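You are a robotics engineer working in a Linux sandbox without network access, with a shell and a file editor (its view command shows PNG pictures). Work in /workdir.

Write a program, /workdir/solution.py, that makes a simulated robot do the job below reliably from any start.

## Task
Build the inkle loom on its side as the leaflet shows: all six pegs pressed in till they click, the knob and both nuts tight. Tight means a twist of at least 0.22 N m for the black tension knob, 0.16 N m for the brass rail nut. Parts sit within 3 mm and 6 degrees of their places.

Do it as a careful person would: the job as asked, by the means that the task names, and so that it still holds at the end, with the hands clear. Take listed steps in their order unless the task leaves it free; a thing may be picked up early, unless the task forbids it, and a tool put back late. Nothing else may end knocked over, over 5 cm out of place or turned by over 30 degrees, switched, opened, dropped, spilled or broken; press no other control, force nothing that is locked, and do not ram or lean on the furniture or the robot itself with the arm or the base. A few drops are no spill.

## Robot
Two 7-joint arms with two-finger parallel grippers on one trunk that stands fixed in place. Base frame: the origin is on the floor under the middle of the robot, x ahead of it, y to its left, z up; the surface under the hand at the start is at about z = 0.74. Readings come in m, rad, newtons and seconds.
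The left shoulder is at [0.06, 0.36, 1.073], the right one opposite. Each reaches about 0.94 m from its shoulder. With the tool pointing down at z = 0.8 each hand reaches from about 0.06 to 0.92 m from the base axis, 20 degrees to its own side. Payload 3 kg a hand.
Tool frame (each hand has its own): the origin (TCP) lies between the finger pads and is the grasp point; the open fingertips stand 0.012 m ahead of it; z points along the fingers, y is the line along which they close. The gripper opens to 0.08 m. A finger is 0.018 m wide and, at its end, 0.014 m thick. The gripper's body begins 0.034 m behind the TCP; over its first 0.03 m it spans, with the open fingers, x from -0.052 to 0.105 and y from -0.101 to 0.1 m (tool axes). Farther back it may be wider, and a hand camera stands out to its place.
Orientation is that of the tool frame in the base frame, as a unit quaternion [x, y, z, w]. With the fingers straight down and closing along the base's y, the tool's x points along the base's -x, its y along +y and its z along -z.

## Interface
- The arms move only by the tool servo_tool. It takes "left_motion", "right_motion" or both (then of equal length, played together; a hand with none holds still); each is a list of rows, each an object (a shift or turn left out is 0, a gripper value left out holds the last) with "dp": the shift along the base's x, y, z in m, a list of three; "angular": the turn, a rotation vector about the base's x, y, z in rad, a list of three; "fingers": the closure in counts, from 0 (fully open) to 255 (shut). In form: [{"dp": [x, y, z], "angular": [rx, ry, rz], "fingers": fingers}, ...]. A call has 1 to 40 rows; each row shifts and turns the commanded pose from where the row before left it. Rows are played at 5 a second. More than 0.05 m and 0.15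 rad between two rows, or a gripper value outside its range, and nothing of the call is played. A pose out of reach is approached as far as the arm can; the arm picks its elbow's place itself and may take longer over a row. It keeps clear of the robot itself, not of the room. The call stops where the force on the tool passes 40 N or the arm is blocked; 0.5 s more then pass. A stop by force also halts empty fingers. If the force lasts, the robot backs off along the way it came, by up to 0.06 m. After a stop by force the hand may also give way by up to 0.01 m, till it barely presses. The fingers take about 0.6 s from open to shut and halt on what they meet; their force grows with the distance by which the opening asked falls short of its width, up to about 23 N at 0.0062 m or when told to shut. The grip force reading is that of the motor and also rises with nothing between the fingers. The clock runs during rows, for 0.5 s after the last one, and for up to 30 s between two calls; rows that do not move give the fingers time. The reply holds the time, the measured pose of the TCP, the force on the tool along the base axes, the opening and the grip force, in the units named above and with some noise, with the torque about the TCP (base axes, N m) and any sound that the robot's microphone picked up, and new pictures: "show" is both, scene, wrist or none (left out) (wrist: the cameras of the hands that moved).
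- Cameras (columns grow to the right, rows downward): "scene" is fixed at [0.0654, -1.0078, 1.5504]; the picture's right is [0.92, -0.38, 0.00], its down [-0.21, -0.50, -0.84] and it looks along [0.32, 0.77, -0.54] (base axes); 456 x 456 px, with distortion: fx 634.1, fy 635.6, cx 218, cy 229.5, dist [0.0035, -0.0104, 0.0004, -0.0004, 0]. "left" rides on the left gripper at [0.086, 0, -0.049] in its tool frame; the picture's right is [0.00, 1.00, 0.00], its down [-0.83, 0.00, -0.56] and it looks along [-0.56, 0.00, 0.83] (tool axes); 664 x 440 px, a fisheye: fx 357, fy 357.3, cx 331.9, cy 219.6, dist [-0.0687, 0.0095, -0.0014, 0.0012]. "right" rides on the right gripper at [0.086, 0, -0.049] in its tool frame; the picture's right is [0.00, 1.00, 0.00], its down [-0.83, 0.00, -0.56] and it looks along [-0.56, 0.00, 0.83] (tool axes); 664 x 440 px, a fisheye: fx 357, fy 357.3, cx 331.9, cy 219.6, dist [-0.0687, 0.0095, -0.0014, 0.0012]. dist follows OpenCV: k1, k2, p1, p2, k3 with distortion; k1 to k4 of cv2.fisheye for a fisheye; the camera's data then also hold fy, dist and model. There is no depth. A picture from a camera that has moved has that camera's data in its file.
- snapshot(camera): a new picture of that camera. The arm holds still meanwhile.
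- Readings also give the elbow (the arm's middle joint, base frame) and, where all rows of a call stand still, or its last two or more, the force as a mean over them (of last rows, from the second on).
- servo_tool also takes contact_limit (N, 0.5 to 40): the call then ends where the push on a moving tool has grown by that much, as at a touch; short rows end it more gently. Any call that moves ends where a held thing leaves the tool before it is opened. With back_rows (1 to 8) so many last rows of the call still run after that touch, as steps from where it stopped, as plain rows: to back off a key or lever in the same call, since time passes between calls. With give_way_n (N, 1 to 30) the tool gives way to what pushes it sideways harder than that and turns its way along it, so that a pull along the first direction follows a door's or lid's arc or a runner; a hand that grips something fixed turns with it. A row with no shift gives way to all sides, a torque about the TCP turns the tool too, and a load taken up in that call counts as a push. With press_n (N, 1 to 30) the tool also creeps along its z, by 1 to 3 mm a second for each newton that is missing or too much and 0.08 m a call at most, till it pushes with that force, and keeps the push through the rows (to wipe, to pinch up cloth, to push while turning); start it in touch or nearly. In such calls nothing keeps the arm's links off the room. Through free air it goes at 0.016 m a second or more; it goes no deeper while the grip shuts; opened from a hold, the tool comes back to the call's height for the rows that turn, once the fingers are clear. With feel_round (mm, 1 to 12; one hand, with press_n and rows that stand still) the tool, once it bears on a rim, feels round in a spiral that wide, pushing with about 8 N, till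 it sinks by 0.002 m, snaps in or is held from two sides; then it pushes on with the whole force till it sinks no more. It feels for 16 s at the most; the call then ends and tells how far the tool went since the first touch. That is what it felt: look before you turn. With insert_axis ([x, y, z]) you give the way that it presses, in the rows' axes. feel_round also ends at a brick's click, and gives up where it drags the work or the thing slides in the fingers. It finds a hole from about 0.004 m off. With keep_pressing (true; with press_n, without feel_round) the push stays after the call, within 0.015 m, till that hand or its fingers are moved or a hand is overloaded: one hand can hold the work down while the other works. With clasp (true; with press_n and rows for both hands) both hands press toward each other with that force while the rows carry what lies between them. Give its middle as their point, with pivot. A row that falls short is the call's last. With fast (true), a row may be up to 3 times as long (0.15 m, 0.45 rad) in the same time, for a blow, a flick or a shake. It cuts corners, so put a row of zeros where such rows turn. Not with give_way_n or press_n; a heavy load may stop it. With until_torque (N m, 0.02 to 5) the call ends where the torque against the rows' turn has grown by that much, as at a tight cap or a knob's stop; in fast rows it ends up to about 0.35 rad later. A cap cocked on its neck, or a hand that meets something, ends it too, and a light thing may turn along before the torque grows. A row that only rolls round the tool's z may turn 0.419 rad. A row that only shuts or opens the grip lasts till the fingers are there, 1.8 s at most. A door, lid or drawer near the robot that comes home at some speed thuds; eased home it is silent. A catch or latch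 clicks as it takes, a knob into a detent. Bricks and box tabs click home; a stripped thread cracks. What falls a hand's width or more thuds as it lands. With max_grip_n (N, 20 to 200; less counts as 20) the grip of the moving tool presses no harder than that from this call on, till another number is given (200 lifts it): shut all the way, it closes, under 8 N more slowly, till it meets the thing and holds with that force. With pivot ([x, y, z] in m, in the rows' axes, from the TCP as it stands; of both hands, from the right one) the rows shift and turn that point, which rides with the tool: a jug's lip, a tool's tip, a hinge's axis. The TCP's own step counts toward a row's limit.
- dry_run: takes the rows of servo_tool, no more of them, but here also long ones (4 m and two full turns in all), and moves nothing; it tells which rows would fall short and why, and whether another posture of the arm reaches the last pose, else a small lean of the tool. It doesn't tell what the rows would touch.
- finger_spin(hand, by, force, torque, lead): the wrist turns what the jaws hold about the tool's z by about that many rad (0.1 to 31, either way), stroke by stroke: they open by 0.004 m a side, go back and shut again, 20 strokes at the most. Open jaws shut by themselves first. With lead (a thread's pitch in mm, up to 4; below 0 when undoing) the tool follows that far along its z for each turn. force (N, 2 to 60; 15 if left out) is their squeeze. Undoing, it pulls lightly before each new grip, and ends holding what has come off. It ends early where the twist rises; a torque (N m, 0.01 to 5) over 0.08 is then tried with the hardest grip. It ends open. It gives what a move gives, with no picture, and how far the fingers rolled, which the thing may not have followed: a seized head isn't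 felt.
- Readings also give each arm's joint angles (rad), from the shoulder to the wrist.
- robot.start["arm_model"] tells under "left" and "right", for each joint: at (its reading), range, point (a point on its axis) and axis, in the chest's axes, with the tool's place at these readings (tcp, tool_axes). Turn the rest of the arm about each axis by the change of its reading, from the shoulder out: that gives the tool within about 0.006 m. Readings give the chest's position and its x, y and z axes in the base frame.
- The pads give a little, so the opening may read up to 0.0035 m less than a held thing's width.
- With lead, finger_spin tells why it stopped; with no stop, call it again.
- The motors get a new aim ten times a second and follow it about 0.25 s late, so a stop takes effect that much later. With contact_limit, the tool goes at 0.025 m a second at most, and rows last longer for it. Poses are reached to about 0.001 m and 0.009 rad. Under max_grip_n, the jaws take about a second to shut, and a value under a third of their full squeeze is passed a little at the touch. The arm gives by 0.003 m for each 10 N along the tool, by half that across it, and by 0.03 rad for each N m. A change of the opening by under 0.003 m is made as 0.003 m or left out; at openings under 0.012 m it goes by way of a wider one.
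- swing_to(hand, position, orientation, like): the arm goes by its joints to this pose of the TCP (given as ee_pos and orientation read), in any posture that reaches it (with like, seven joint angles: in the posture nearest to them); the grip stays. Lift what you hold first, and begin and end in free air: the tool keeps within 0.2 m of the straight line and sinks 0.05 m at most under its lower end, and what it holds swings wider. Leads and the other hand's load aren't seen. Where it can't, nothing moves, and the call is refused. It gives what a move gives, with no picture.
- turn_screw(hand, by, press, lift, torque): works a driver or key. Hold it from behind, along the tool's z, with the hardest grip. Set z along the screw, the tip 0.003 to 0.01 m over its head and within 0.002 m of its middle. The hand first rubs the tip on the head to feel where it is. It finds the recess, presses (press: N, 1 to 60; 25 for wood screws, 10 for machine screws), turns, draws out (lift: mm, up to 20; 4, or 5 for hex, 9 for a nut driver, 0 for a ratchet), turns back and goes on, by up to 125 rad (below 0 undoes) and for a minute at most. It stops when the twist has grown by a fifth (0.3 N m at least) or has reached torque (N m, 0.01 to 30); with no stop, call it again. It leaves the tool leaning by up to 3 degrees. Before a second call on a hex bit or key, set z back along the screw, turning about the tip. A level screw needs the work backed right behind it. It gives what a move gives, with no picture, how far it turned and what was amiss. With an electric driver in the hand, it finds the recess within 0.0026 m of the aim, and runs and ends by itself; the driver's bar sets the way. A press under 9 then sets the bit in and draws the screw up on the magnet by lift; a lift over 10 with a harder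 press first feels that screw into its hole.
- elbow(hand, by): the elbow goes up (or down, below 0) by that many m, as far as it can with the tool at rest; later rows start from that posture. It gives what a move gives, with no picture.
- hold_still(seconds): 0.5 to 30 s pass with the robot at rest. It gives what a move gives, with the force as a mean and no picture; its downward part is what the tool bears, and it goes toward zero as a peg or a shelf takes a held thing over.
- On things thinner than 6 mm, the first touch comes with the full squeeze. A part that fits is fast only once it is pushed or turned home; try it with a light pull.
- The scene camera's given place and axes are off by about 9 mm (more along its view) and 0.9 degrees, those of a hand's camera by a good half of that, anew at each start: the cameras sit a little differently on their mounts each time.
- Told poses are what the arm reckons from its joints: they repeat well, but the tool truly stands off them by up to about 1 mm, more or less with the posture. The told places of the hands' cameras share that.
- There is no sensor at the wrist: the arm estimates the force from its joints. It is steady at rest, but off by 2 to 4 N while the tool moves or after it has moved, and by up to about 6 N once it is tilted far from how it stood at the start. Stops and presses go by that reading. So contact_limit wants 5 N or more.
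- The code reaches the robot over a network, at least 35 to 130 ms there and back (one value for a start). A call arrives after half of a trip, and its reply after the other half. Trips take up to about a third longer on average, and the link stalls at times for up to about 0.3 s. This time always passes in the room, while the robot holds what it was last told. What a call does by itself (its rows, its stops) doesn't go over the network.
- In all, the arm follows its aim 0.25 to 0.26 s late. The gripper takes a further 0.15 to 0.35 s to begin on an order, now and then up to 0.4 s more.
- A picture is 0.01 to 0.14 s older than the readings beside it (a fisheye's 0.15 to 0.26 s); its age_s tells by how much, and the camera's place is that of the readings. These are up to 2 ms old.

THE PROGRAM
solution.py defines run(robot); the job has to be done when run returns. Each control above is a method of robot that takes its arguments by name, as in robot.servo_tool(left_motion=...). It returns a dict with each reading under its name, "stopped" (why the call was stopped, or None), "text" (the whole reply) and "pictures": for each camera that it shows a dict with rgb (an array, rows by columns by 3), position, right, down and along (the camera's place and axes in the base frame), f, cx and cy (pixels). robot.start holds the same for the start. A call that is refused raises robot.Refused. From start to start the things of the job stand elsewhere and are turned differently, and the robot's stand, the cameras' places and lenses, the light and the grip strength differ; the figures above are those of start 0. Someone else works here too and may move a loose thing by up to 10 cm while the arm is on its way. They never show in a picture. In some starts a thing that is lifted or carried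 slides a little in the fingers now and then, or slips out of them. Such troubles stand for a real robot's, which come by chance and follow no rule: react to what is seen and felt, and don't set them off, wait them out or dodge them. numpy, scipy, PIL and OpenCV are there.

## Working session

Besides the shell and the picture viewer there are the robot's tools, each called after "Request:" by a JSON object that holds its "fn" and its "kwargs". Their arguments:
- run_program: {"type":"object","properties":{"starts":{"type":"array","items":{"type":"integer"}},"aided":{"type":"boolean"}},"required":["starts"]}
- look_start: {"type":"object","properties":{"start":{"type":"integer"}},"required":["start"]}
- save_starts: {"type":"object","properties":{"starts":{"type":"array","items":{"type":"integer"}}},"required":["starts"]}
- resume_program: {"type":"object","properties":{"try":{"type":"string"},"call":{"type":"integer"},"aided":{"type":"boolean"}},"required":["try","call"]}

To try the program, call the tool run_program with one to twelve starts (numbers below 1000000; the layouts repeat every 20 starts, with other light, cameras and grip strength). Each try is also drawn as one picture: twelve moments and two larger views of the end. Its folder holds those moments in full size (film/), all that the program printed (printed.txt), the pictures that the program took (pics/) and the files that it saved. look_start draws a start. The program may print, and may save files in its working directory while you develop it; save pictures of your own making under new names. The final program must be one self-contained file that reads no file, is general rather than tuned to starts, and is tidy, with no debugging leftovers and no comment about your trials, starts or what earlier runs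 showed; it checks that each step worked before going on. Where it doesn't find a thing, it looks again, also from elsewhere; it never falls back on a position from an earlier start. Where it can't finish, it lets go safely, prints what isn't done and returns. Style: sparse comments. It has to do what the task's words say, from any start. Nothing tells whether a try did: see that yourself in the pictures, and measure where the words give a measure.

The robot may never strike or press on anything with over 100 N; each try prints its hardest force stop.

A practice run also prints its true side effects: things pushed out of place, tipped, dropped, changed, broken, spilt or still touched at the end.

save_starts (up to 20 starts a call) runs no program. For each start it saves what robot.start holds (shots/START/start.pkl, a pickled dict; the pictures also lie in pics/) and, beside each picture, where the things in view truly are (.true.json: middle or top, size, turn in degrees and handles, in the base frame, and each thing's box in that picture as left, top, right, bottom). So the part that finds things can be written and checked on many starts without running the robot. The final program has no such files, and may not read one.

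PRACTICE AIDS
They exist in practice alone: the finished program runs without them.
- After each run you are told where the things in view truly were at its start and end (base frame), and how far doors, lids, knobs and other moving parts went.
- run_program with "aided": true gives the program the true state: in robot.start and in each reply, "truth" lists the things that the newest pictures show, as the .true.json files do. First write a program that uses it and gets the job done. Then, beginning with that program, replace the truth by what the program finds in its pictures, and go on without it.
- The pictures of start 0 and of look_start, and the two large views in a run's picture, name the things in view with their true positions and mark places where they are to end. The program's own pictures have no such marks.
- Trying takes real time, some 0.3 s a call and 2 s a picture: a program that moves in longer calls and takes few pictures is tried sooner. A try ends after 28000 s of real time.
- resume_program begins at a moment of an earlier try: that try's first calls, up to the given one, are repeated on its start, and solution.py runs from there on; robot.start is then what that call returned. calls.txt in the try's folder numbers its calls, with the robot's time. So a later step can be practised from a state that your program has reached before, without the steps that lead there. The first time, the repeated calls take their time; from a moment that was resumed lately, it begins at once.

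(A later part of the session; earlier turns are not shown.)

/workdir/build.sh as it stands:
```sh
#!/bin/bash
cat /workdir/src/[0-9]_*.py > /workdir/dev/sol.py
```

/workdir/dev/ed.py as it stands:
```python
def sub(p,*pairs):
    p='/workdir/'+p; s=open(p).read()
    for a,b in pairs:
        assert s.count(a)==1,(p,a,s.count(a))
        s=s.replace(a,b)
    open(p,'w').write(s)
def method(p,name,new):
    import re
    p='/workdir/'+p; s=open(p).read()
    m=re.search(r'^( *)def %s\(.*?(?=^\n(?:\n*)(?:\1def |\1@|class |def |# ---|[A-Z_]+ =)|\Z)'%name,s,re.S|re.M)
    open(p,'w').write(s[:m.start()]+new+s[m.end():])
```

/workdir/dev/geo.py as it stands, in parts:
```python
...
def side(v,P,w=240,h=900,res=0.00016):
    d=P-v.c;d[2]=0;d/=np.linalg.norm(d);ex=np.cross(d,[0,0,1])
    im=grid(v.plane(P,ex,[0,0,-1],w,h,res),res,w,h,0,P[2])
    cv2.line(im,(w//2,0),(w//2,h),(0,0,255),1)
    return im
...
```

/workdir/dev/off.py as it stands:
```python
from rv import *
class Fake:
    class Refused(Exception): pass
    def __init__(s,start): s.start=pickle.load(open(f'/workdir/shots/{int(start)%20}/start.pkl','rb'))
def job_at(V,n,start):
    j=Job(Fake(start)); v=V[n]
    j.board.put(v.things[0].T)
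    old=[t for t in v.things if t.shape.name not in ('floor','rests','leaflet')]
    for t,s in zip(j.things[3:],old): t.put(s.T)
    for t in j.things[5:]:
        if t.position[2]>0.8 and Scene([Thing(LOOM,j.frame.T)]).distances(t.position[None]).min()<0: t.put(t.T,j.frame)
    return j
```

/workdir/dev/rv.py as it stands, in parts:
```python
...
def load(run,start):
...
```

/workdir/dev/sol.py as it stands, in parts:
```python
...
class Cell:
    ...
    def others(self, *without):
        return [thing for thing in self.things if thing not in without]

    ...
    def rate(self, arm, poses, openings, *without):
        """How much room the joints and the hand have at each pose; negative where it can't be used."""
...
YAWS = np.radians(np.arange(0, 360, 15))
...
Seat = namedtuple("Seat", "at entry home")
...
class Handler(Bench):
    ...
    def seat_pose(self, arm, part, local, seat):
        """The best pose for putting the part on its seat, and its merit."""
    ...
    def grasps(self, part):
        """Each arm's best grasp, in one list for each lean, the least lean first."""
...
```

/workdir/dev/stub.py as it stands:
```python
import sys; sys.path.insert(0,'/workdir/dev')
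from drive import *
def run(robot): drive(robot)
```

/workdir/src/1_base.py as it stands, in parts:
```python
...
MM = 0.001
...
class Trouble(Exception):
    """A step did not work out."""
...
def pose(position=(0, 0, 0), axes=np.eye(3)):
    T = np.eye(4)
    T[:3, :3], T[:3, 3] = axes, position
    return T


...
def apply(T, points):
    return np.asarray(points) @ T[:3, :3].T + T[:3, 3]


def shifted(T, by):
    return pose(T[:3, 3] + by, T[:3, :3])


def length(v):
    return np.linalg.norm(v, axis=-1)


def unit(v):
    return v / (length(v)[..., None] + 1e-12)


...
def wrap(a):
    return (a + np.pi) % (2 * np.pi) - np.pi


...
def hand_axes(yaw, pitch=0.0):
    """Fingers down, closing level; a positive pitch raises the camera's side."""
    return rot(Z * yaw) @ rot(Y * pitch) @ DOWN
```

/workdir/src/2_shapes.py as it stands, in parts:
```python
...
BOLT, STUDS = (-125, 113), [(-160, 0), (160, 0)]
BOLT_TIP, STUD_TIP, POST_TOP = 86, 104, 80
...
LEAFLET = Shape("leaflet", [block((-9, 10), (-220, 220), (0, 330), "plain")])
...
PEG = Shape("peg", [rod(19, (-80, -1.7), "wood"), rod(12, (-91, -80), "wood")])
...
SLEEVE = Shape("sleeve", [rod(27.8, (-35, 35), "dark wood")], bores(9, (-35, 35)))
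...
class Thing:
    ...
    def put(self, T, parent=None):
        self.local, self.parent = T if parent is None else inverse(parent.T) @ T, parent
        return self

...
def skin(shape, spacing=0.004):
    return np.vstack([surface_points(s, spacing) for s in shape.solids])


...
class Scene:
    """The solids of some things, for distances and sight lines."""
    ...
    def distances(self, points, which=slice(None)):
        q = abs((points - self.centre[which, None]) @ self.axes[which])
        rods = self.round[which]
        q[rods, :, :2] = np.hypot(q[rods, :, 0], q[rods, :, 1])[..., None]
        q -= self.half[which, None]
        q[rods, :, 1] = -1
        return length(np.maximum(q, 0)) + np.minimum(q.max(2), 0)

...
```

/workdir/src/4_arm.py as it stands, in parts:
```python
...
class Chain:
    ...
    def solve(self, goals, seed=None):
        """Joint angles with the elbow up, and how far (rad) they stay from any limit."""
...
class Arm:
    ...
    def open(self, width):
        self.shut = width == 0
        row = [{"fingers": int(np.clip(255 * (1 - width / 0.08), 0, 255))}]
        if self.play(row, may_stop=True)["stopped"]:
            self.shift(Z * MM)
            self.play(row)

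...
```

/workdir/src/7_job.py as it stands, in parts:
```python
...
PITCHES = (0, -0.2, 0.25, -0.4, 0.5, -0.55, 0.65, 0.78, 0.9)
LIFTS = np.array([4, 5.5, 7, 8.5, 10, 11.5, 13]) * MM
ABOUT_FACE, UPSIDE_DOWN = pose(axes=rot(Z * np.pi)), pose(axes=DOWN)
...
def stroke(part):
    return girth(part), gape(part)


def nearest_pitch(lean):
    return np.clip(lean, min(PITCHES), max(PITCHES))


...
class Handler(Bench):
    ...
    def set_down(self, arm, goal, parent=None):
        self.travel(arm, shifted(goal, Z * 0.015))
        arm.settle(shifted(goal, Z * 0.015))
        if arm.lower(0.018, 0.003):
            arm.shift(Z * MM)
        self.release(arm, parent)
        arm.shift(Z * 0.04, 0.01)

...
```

```bash
cd /workdir/dev; cat > t18.py <<'E'
from off import *
V=load(27,24)
j=job_at(V,49,4)
j.leaflet.put(V[49].things[2].T).shape=LEAFLET
seat=Seat(BOLT,BOLT_TIP+11.5,84.5); part=j.knob
for xy in [(574,-83),(476,-203),(560,-90),(590,-90)]:
    part.put(pose([xy[0]/1000,xy[1]/1000,0.761]))
    t=time.time()
    for g in j.grasps(part):
        print(xy,[(x.arm.side,round(x.merit,2),round(x.lean,2),j.seat_pose(x.arm,part,x.local,seat)[1].round(2)) for x in g]); break
    poses=[pose(part.position+Z*0.004,hand_axes(y)) for y in YAWS]
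    print(j.left.chain.solve(poses)[1].round(2), time.time()-t)
E
python3 t18.py
```

```text
(574, -83) [('right', np.float64(-0.05), np.float64(0.0), np.float64(-1.0))]
[ 0.89  0.89  0.84  0.58  0.32  0.06 -1.   -1.    0.17  0.43  0.69  0.89  0.89  0.89  0.89  0.89  0.89  0.89  0.89  0.89  0.89  0.89  0.89  0.89] 0.8813083171844482
(476, -203) [('left', np.float64(-0.09), np.float64(0.0), np.float64(1.2)), ('right', np.float64(0.14), np.float64(0.0), np.float64(-1.0))]
[ 0.84  0.84  0.62  0.36  0.1  -1.   -1.    0.13  0.39  0.66  0.84  0.84  0.84  0.84  0.84  0.84  0.84  0.84  0.84  0.84  0.84  0.84  0.84  0.84] 0.6495742797851562
(560, -90) [('left', np.float64(-0.06), np.float64(0.0), np.float64(1.2)), ('right', np.float64(0.03), np.float64(0.0), np.float64(-1.0))]
[ 0.91  0.91  0.82  0.56  0.3   0.04 -1.   -1.    0.19  0.45  0.72  0.91  0.91  0.91  0.91  0.91  0.91  0.91  0.91  0.91  0.91  0.91  0.91  0.91] 0.5720980167388916
(590, -90) [('left', np.float64(-0.27), np.float64(0.0), np.float64(1.2)), ('right', np.float64(0.01), np.float64(0.0), np.float64(-1.0))]
[ 0.85  0.85  0.85  0.59  0.33  0.06 -1.   -1.    0.16  0.42  0.69  0.85  0.85  0.85  0.85  0.85  0.85  0.85  0.85  0.85  0.85  0.85  0.85  0.85] 0.525280237197876
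```

View /workdir/runs/028_start1008/film.png

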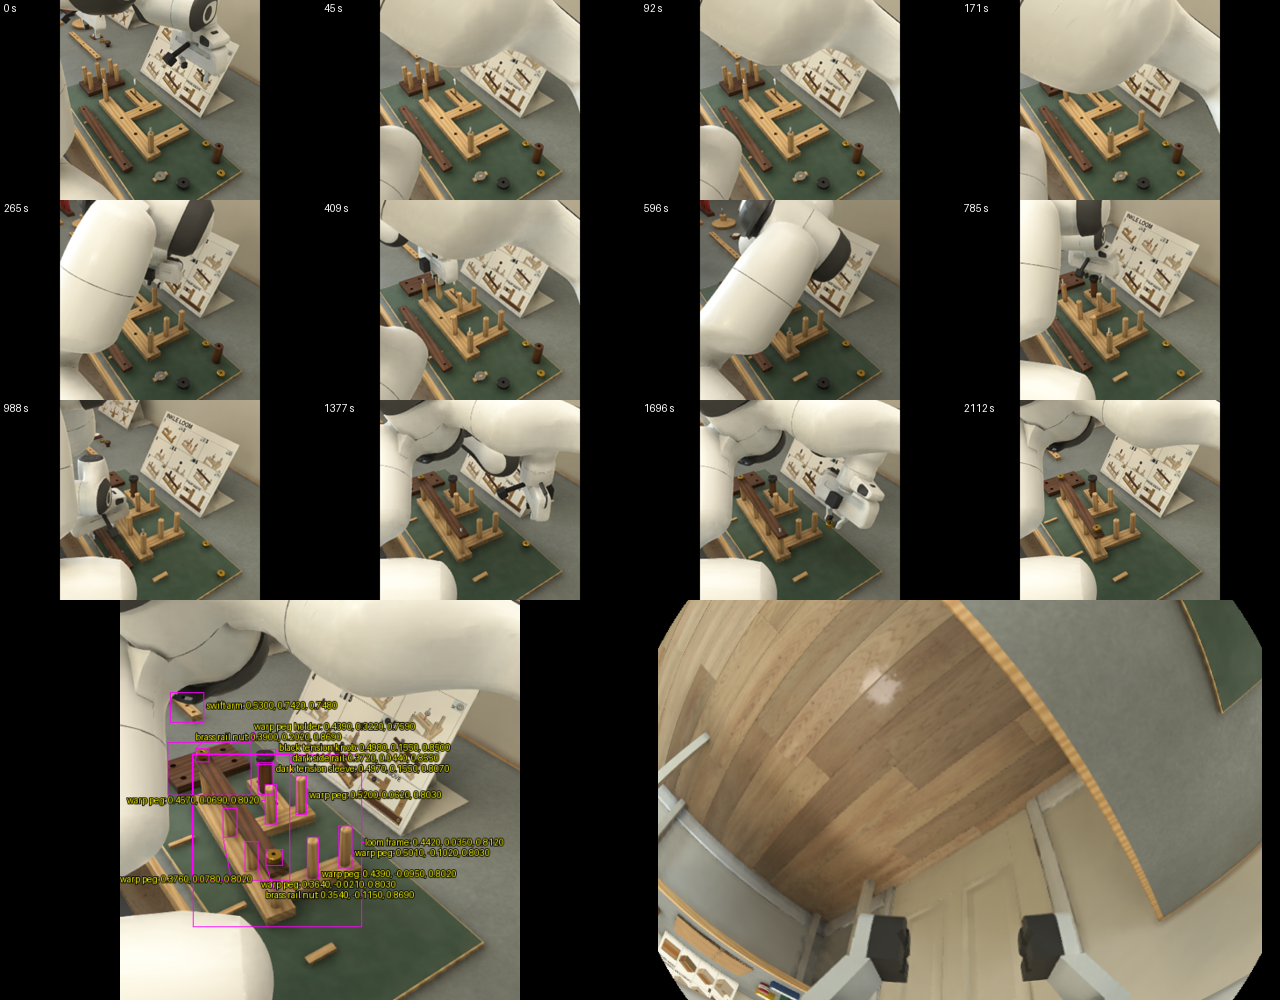

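```bash
cd /workdir/runs/028_start1008; grep -n "swing" calls.txt; python3 - <<'E'
import json,glob,numpy as np
for f in sorted(glob.glob('pics/*.json'),key=lambda f:int(f[5:].split('_')[0]))[66:]:
    d=json.load(open(f)); p=np.array(d['position']);a=np.array(d['along']); t=p+a*(0.76-p[2])/a[2]
    print(f[5:-5],(p*1000).round(),(t*1000).round())
E
```

```text
1019:1019 1622.4 s swing_to
681_left [ 296.   28. 1013.] [294.  29. 760.]
686_left [244. 109. 994.] [295.  27. 760.]
695_right [251.  28. 987.] [296.  29. 760.]
702_right [291. -64. 871.] [295.  13. 760.]
723_left [ 306.   29. 1147.] [344.  27. 760.]
728_left [296.  26. 999.] [295.  27. 760.]
734_left [376.  79. 980.] [298.  31. 760.]
743_right [252.  27. 988.] [297.  28. 760.]
750_right [297. -63. 870.] [296.  13. 760.]
768_right [372. -56. 954.] [381.  76. 760.]
778_right [372. -56. 926.] [380.  56. 760.]
784_right [372. -56. 958.] [381.  78. 760.]
790_right [ 418. -216.  901.] [ 517. -321.  760.]
796_right [ 437. -441.  900.] [ 516. -322.  760.]
804_right [ 385. -356.  922.] [ 516. -321.  760.]
811_right [ 494. -236.  869.] [ 513. -308.  760.]
821_right [306. 216. 959.] [436. 182. 760.]
830_right [307. 216. 930.] [412. 187. 760.]
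839_right [306. 217. 926.] [414. 186. 760.]
844_right [306. 219. 926.] [411. 187. 760.]
854_right [327. 136. 927.] [406. 213. 760.]
861_right [322. 142. 926.] [406. 213. 760.]
864_right [318. 147. 926.] [407. 211. 760.]
867_right [314. 153. 926.] [408. 209. 760.]
870_right [310. 159. 926.] [409. 207. 760.]
873_right [308. 166. 926.] [410. 206. 760.]
876_right [306. 172. 926.] [411. 204. 760.]
879_right [304. 178. 926.] [411. 202. 760.]
882_right [302. 185. 926.] [411. 200. 760.]
886_right [303. 185. 976.] [444. 204. 760.]
891_right [ 444. -125.  900.] [ 562. -206.  760.]
897_right [ 509. -338.  901.] [ 561. -204.  760.]
907_left [631. -88. 922.] [ 563. -205.  760.]
915_left [ 488. -161.  868.] [ 551. -198.  760.]
938_left [ 306.   27. 1148.] [344.  27. 760.]
962_right [ 444. -126.  899.] [ 562. -204.  760.]
968_right [ 510. -339.  900.] [ 563. -206.  760.]
979_left [628. -88. 922.] [ 562. -206.  760.]
986_left [ 487. -162.  868.] [ 551. -199.  760.]
1002_left [ 307.   28. 1148.] [341.  28. 760.]
1010_right [ 433. -116.  904.] [ 553. -199.  760.]
1016_right [ 505. -352.  904.] [ 558. -215.  760.]
1024_right [ 427. -268.  916.] [ 551. -233.  760.]
1031_right [ 582. -329.  834.] [ 552. -218.  760.]
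1056_right [ 424. -141.  901.] [ 540. -225.  760.]
1062_right [ 484. -357.  900.] [ 539. -223.  760.]
1072_left [553. -88. 923.] [ 552. -225.  760.]
1080_left [ 590. -225.  914.] [ 598. -224.  760.]
1088_left [ 306.   27. 1147.] [342.  27. 760.]
1096_right [ 436. -140.  901.] [ 553. -225.  760.]
1102_right [ 496. -355.  902.] [ 552. -222.  760.]
1112_left [550. -89. 922.] [ 550. -226.  760.]
1119_left [ 604. -224.  906.] [ 589. -223.  760.]
1160_right [ 341. -146.  901.] [ 462. -225.  760.]
1166_right [ 413. -358.  901.] [ 462. -221.  760.]
1176_left [ 529. -106.  922.] [ 461. -224.  760.]
1183_left [ 536. -266.  869.] [ 472. -229.  760.]
1201_left [ 439. -165.  959.] [322. -97. 760.]
1212_left [ 434. -162.  934.] [ 337. -109.  760.]
1222_left [ 433. -163.  928.] [ 334. -104.  760.]
1231_left [ 431. -162.  926.] [ 334. -100.  760.]
1241_left [431. -74. 927.] [ 331. -129.  760.]
1248_left [384. -34. 925.] [ 345. -141.  760.]
1257_left [391. -36. 923.] [ 343. -139.  760.]
1260_left [397. -38. 923.] [ 342. -137.  760.]
1263_left [403. -42. 923.] [ 339. -136.  760.]
1266_left [408. -46. 923.] [ 337. -134.  760.]
1269_left [414. -51. 924.] [ 336. -134.  760.]
1272_left [418. -56. 923.] [ 335. -132.  760.]
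1275_left [423. -61. 924.] [ 334. -130.  760.]
1278_left [427. -67. 924.] [ 332. -128.  760.]
1282_left [427. -67. 973.] [ 303. -147.  760.]
```

```bash
cd /workdir; python3 - <<'E'
import sys; sys.path.insert(0,'/workdir/dev')
from ed import *
method('src/7_job.py','lay','''    def free_spots(self, arm, seat):
        """Spots on the board for the load, from which an arm that gets to its seat can take it again."""
        part, straight = arm.load, shifted(UPSIDE_DOWN, Z * LIFTS[0])
        users = [user for user in self.arms if self.seat_pose(user, part, straight, seat)[1] > 0] or self.arms
        spots = apply(self.board.T, list(product(np.arange(-0.06, 0.13, 0.02), np.arange(-0.33, 0.34, 0.02), [0])))
        free = Scene(self.others(self.floor, part)).distances(spots + 0.005 * Z).min(0)
        far = np.max([np.min([length((spots - user.chain.shoulder)[:, :2]) for user in group], 0)
                      for group in (users, [arm])], 0)
        away = np.minimum(length(spots - self.taken_from.position), 0.06)
        cost = 0.5 * np.maximum(far - 0.68, 0) - np.minimum(free, 0.09) - 0.3 * away
        found = []
        for spot in spots[np.argsort(cost)[:120:4]]:
            poses = [pose(spot + 0.016 * Z, hand_axes(yaw)) for yaw in YAWS]
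            found.append((min(max(self.rate(user, poses, stroke(part)).max() for user in users), 1), spot))
            if sum(merit == 1 for merit, _ in found) == 6:
                break
        return [spot for _, spot in sorted(found, key=lambda pair: -pair[0])]

    def lay(self, arm, seat):
        """Sets the load down on a free spot as upright as the hand can; a tall part else on its side."""
        part = arm.load
        lean = np.arctan2(part.local[0, 2], -part.local[2, 2])
        limit = {PEG: -1, SLEEVE: 0.2}.get(part.shape, np.pi)
        tilts = [(wrap(pitch - lean), pitch) for pitch in {*PITCHES, nearest_pitch(lean)}]
        tilts.sort(key=lambda pair: abs(pair[0]) if abs(pair[0]) < limit else 1 + abs(abs(pair[0]) - np.pi / 2))
        for (tilt, pitch), spot in product(tilts[:5], self.free_spots(arm, seat)):
            poses = []
            for yaw in YAWS:
                axes = hand_axes(yaw, pitch)
                points = apply(part.local, skin(part.shape)) @ axes.T
                poses.append(pose(spot - [*points.mean(0)[:2], points[:, 2].min() - 2 * MM], axes))
            merit = self.rate(arm, poses, stroke(part))
            if abs(tilt) > 0.45:
                ends = np.array([(T @ part.local)[:3, 2] for T in poses])
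                merit = np.where(merit > 0, merit + 0.5 + 0.5 * ends @ unit(arm.chain.shoulder - spot), -1)
            if merit.max() > 0:
                return self.set_down(arm, poses[merit.argmax()])
        raise Trouble(f"there is no room to set the {part.shape.name} down")
''')
E
./build.sh; grep -n "def lay" -B3 -A22 src/7_job.py | tail -8; cd dev; ls t*.py; cat t7.py | head -40
```

```text
222-                ends = np.array([(T @ part.local)[:3, 2] for T in poses])
223-                merit = np.where(merit > 0, merit + 0.5 + 0.5 * ends @ unit(arm.chain.shoulder - spot), -1)
224-            if merit.max() > 0:
225-                return self.set_down(arm, poses[merit.argmax()])
226-        raise Trouble(f"there is no room to set the {part.shape.name} down")
227-
228-    def make_room(self, part):
229-        """Slides the frame away from a part that lies too close to it for the hand."""
t.py
t1.py
t10.py
t11.py
t12.py
t13.py
t14.py
t15.py
t16.py
t17.py
t18.py
t2.py
t3.py
t4.py
t5.py
t6.py
t7.py
t8.py
t9.py
tab.py
touch.py
tp.py
from off import *
for s,n in (('11',88),('2',61),('6',74)):
    V=load(21,s); j=job_at(V,n+1 if s!='11' else n,s); t=time.time()
    j.pick=lambda part,g:print(s,g.arm.side,g.lean,g.local[:3,3]*1000,np.degrees(np.arcsin(g.local[2,1])),round(g.merit,2),'roll',np.degrees(angle(j.rail.axis,Z)).round(),time.time()-t)
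    j.find=lambda p:None
    try: j.fetch(j.rail,Seat((0, 0), STUD_TIP + 6, POST_TOP + 6))
    except Trouble as e: print(s,e)
```

```bash
cd /workdir; python3 - <<'E'
import sys; sys.path.insert(0,'/workdir/dev')
from ed import *
method('src/7_job.py','free_spots','''    def free_spots(self, arm, users):
        """Spots on the board for the load, the most roomy and easily reached first."""
        spots = apply(self.board.T, list(product(np.arange(-0.06, 0.13, 0.02), np.arange(-0.33, 0.34, 0.02), [0])))
        free = Scene(self.others(self.floor, arm.load)).distances(spots + 0.005 * Z).min(0)
        far = np.max([np.min([length((spots - user.chain.shoulder)[:, :2]) for user in group], 0)
                      for group in (users, [arm])], 0)
        away = np.minimum(length(spots - self.taken_from.position), 0.06)
        cost = 0.5 * np.maximum(far - 0.68, 0) - np.minimum(free, 0.09) - 0.3 * away
        return [tuple(spot) for spot in spots[np.argsort(cost)[:120:4]]]
''')
sub('src/7_job.py',
('''        """Sets the load down on a free spot as upright as the hand can; a tall part else on its side."""
        part = arm.load
''','''        """Sets the load down where an arm that gets to its seat can take it again: upright, or else on its side."""
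        part, straight = arm.load, shifted(UPSIDE_DOWN, Z * LIFTS[0])
        users = [user for user in self.arms if self.seat_pose(user, part, straight, seat)[1] > 0] or self.arms

        @lru_cache
        def handy(spot):
            hands = [pose(spot + 0.016 * Z, hand_axes(yaw)) for yaw in YAWS]
            return max(self.rate(user, hands, stroke(part)).max() for user in users)

'''),
('''        for (tilt, pitch), spot in product(tilts[:5], self.free_spots(arm, seat)):
            poses = []
''','''        for (tilt, pitch), least, spot in product(tilts[:5], (0.9, 0), self.free_spots(arm, users)):
            if handy(spot) < least:
                continue
            poses = []
'''),
("pose(spot - [*points.mean(0)[:2], points[:, 2].min() - 2 * MM], axes)","pose(spot - np.array([*points.mean(0)[:2], points[:, 2].min() - 2 * MM]), axes)"))
E
./build.sh; cp dev/stub.py solution.py; cd dev; cat t13.py | head -50; python3 - <<'E'
import pickle,json,glob
print(glob.glob('/workdir/shots/4/*'),glob.glob('/workdir/shots/4/pics/*'))
d=pickle.load(open('/workdir/data/4.pkl','rb')); print(d.keys()); print(d['parts']); print([ (t['name'],t.get('yaw'),t.get('tilt')) for t in d['truth']])
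import os; print(sorted(os.listdir('/workdir/data')))
E
```

```text
from sol import *
from scipy.signal import fftconvolve
import time
C=0.002
xs=np.arange(-0.42,0.42,C); ys=np.arange(-0.25,0.42,C)
G=np.stack(np.meshgrid(xs,ys),-1)
def hmap(things):
    H=np.zeros(G.shape[:2])
    for t in things:
        for s in t.shape.solids:
            c=apply(t.T,s.centre); top=c[2]+s.half[2]+0.019
            m=length(G-c[:2])<s.half[0] if s.round else (abs(G-c[:2])<s.half[:2]).all(-1)
            H[m]=np.maximum(H[m],top)
    return H
def envelope(pts,margin):
    R=130; E=np.full((2*R+1,)*2,9.0,np.float32)
    ij=np.round(pts[:,:2]/C).astype(int)+R; ok=((ij>=0)&(ij<=2*R)).all(1)
    np.minimum.at(E,(ij[ok,1],ij[ok,0]),pts[ok,2])
    k=int(round(margin/C))
    return cv2.erode(E,cv2.getStructuringElement(cv2.MORPH_ELLIPSE,(2*k+1,)*2))-margin
BODY=skin(GRIPPER,0.002)
def graspable(H,girth,zs,yaws,pitches,extra=0.013):
    F=np.vstack([skin(finger_shape(o),0.002) for o in (girth,girth+extra)])
    out=np.zeros(H.shape,bool); levels=[l for l in np.unique(H) if l>0]
    for p in pitches:
        f0,b0=F@hand_axes(0,p).T,BODY@hand_axes(0,p).T
        b0=b0[b0[:,2]<0.14]
        for y in yaws:
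            E=np.minimum(envelope(f0@rot(Z*y).T,0.002),envelope(b0@rot(Z*y).T,0.004))
            for z in zs:
                if E.min()+z<-0.0005: continue
                bad=np.zeros(H.shape,bool)
                for l in levels:
                    K=np.float32(E+z<l)
                    if K.any(): bad|=cv2.filter2D(np.float32(H>=l),-1,K,borderType=cv2.BORDER_CONSTANT)>0.5
                out|=~bad
    return out
fr=Thing(FRAME,pose()); pegs=[Thing(PEG,pose(np.array([*a,80])*MM)) for a in HOLES]
sl=Thing(SLEEVE,pose(np.array([*BOLT,38])*MM)); kn=Thing(KNOB,pose(np.array([*BOLT,84.5])*MM)); rl=Thing(RAIL,pose([0,0,0.086]))
if __name__=='__main__':
  ims=[]
  for name,things,g,zs in (('nut',[fr,*pegs,sl,kn,rl],0.0232,(0.0155,0.023)),('knob',[fr,*pegs,sl],0.037,(0.0155,0.023)),('washer',[fr,*pegs],0.0318,(0.014,)),('nut on beam',[fr,*pegs,sl,kn,rl],0.0232,(0.0345,0.042))):
    H=hmap(things); t=time.time()
    a=graspable(H,g,zs,YAWS,(0,-0.4,0.25,0.5,0.78) if name!='washer' else (0,)); b=graspable(H,g,zs,np.radians(np.arange(0,360,5)),(0,-0.4,0.25,0.5,0.78) if name!='washer' else (0,),0.007)
    im=np.zeros((*H.shape,3),np.uint8); im[:]=(40,40,200); im[b]=(0,200,230); im[a]=(60,170,60)
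    im[H>0]=im[H>0]//2+100; im[H>0.03]=0
    im=cv2.resize(im[::-1][40:-25,60:-60],None,fx=2,fy=2,interpolation=0); cv2.putText(im,name,(5,20),0,0.7,(255,255,255),2); ims.append(im); print(name,time.time()-t)
  cv2.imwrite('a.png',np.vstack([np.hstack(ims[:2]),np.hstack(ims[2:])]))
['/workdir/shots/4/start.pkl', '/workdir/shots/4/pics'] ['/workdir/shots/4/pics/000_scene.png', '/workdir/shots/4/pics/000_left.json', '/workdir/shots/4/pics/000_left.png', '/workdir/shots/4/pics/000_scene.json', '/workdir/shots/4/pics/000_scene.true.json', '/workdir/shots/4/pics/000_right.true.json', '/workdir/shots/4/pics/000_right.png', '/workdir/shots/4/pics/000_left.true.json', '/workdir/shots/4/pics/000_right.json']
dict_keys(['views', 'truth', 'parts'])
[{'name': 'steel loom washer', 'centre': [0.475, -0.123, 0.758], 'size': [0.032, 0.032, 0.003], 'yaw': -90.0, 'tilt': 0, 'foot_top_z': [0.757, 0.76]}, {'name': 'dark tension sleeve', 'centre': [0.482, -0.287, 0.754], 'size': [0.028, 0.028, 0.07], 'yaw': 179.0, 'tilt': 90, 'foot_top_z': [0.737, 0.77]}, {'name': 'black tension knob', 'centre': [0.654, -0.212, 0.758], 'size': [0.038, 0.038, 0.017], 'yaw': 119.0, 'tilt': 0, 'foot_top_z': [0.75, 0.767]}, {'name': 'brass rail nut', 'centre': [0.676, -0.147, 0.758], 'size': [0.024, 0.024, 0.017], 'yaw': 100.0, 'tilt': 0, 'foot_top_z': [0.75, 0.767]}, {'name': 'brass rail nut', 'centre': [0.541, -0.157, 0.758], 'size': [0.024, 0.024, 0.017], 'yaw': 88.0, 'tilt': 0, 'foot_top_z': [0.75, 0.767]}]
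[('loom frame', -90.0, 0), ('steel loom washer', -90.0, 0), ('dark tension sleeve', 179.0, 90), ('dark side rail', 80.0, 2), ('warp peg', -90.0, 0), ('warp peg', -90.0, 0), ('warp peg', -90.0, 0), ('warp peg', -90.0, 0), ('warp peg', -90.0, 0), ('warp peg', -90.0, 0), ('black tension knob', 119.0, 0), ('brass rail nut', 100.0, 0), ('brass rail nut', 88.0, 0), ('warp peg holder', -90.0, 0), ('loom leaflet', -92.0, 0), ('green project board', -90.0, 0), ('swift knob', -90.0, 0), ('swift arm', -90.0, 180)]
['11.pkl', '13.pkl', '14.pkl', '16.pkl', '18.pkl', '19.pkl', '2.pkl', '3.pkl', '35.pkl', '4.pkl', '5.pkl', '6.pkl', 'lens11.pkl', 'lens13.pkl', 'lens14.pkl', 'lens16.pkl', 'lens18.pkl', 'lens19.pkl', 'lens2.pkl', 'lens3.pkl', 'lens35.pkl', 'lens4.pkl', 'lens5.pkl', 'lens6.pkl']
```

```bash
cd /workdir/dev; cat > mk_lay.py <<'E'
import glob,pickle,re,numpy as np
out={}
for f in sorted(glob.glob('/workdir/runs/02[1-7]_start*/views.pkl')):
    s=int(re.search(r'start(\d+)',f).group(1)); d=pickle.load(open(f,'rb'))
    V=d['views']
    # first pose of each thing at which it is held or examined
    first=[v for v in V if any(h for n,T,h in v['things'])]
    if not first: continue
    i=V.index(first[0]) if False else [k for k,v in enumerate(V) if v is first[0]][0]
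    base=V[i-1]['things']; names=[n for n,T,h in base]
    if 'rests' not in names: continue
    things=[[n,T] for n,T,h in base]
    for k,(n,T) in enumerate(things):
        if n in('washer','sleeve','knob','nut','rail'):
            for a,b in zip(V,V[1:]):
                if length:=np.linalg.norm(b['things'][k][1][:3,3]-T[:3,3])>0.03 or b['things'][k][2]:
                    things[k][1]=a['things'][k][1]; break
    out[s%20]=things
print(sorted(out)); pickle.dump(out,open('/workdir/data/layouts.pkl','wb'))
E
python3 mk_lay.py; ls /workdir/runs | grep -E "^02[1-7]" | tr '\n' ' '
```

```text
[2, 3, 4, 6, 7, 8, 9, 10, 11, 12, 14, 15]
021_start1 021_start11 021_start14 021_start16 021_start2 021_start4 021_start5 021_start6 021_start7 021_start8 022_start0 022_start11 022_start12 022_start14 022_start15 022_start2 022_start3 022_start5 022_start6 022_start9 023_start0 023_start10 023_start12 023_start13 023_start15 023_start17 023_start18 023_start19 023_start3 023_start9 024_start0 025_start12 025_start13 025_start15 025_start17 025_start19 025_start21 025_start24 025_start25 025_start27 025_start3 025_start31 025_start9 026_start16 026_start2 026_start27 027_start12 027_start15 027_start22 027_start23 027_start24 027_start26 027_start27 027_start28 027_start30 027_start31 027_start34 027_start9 
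```

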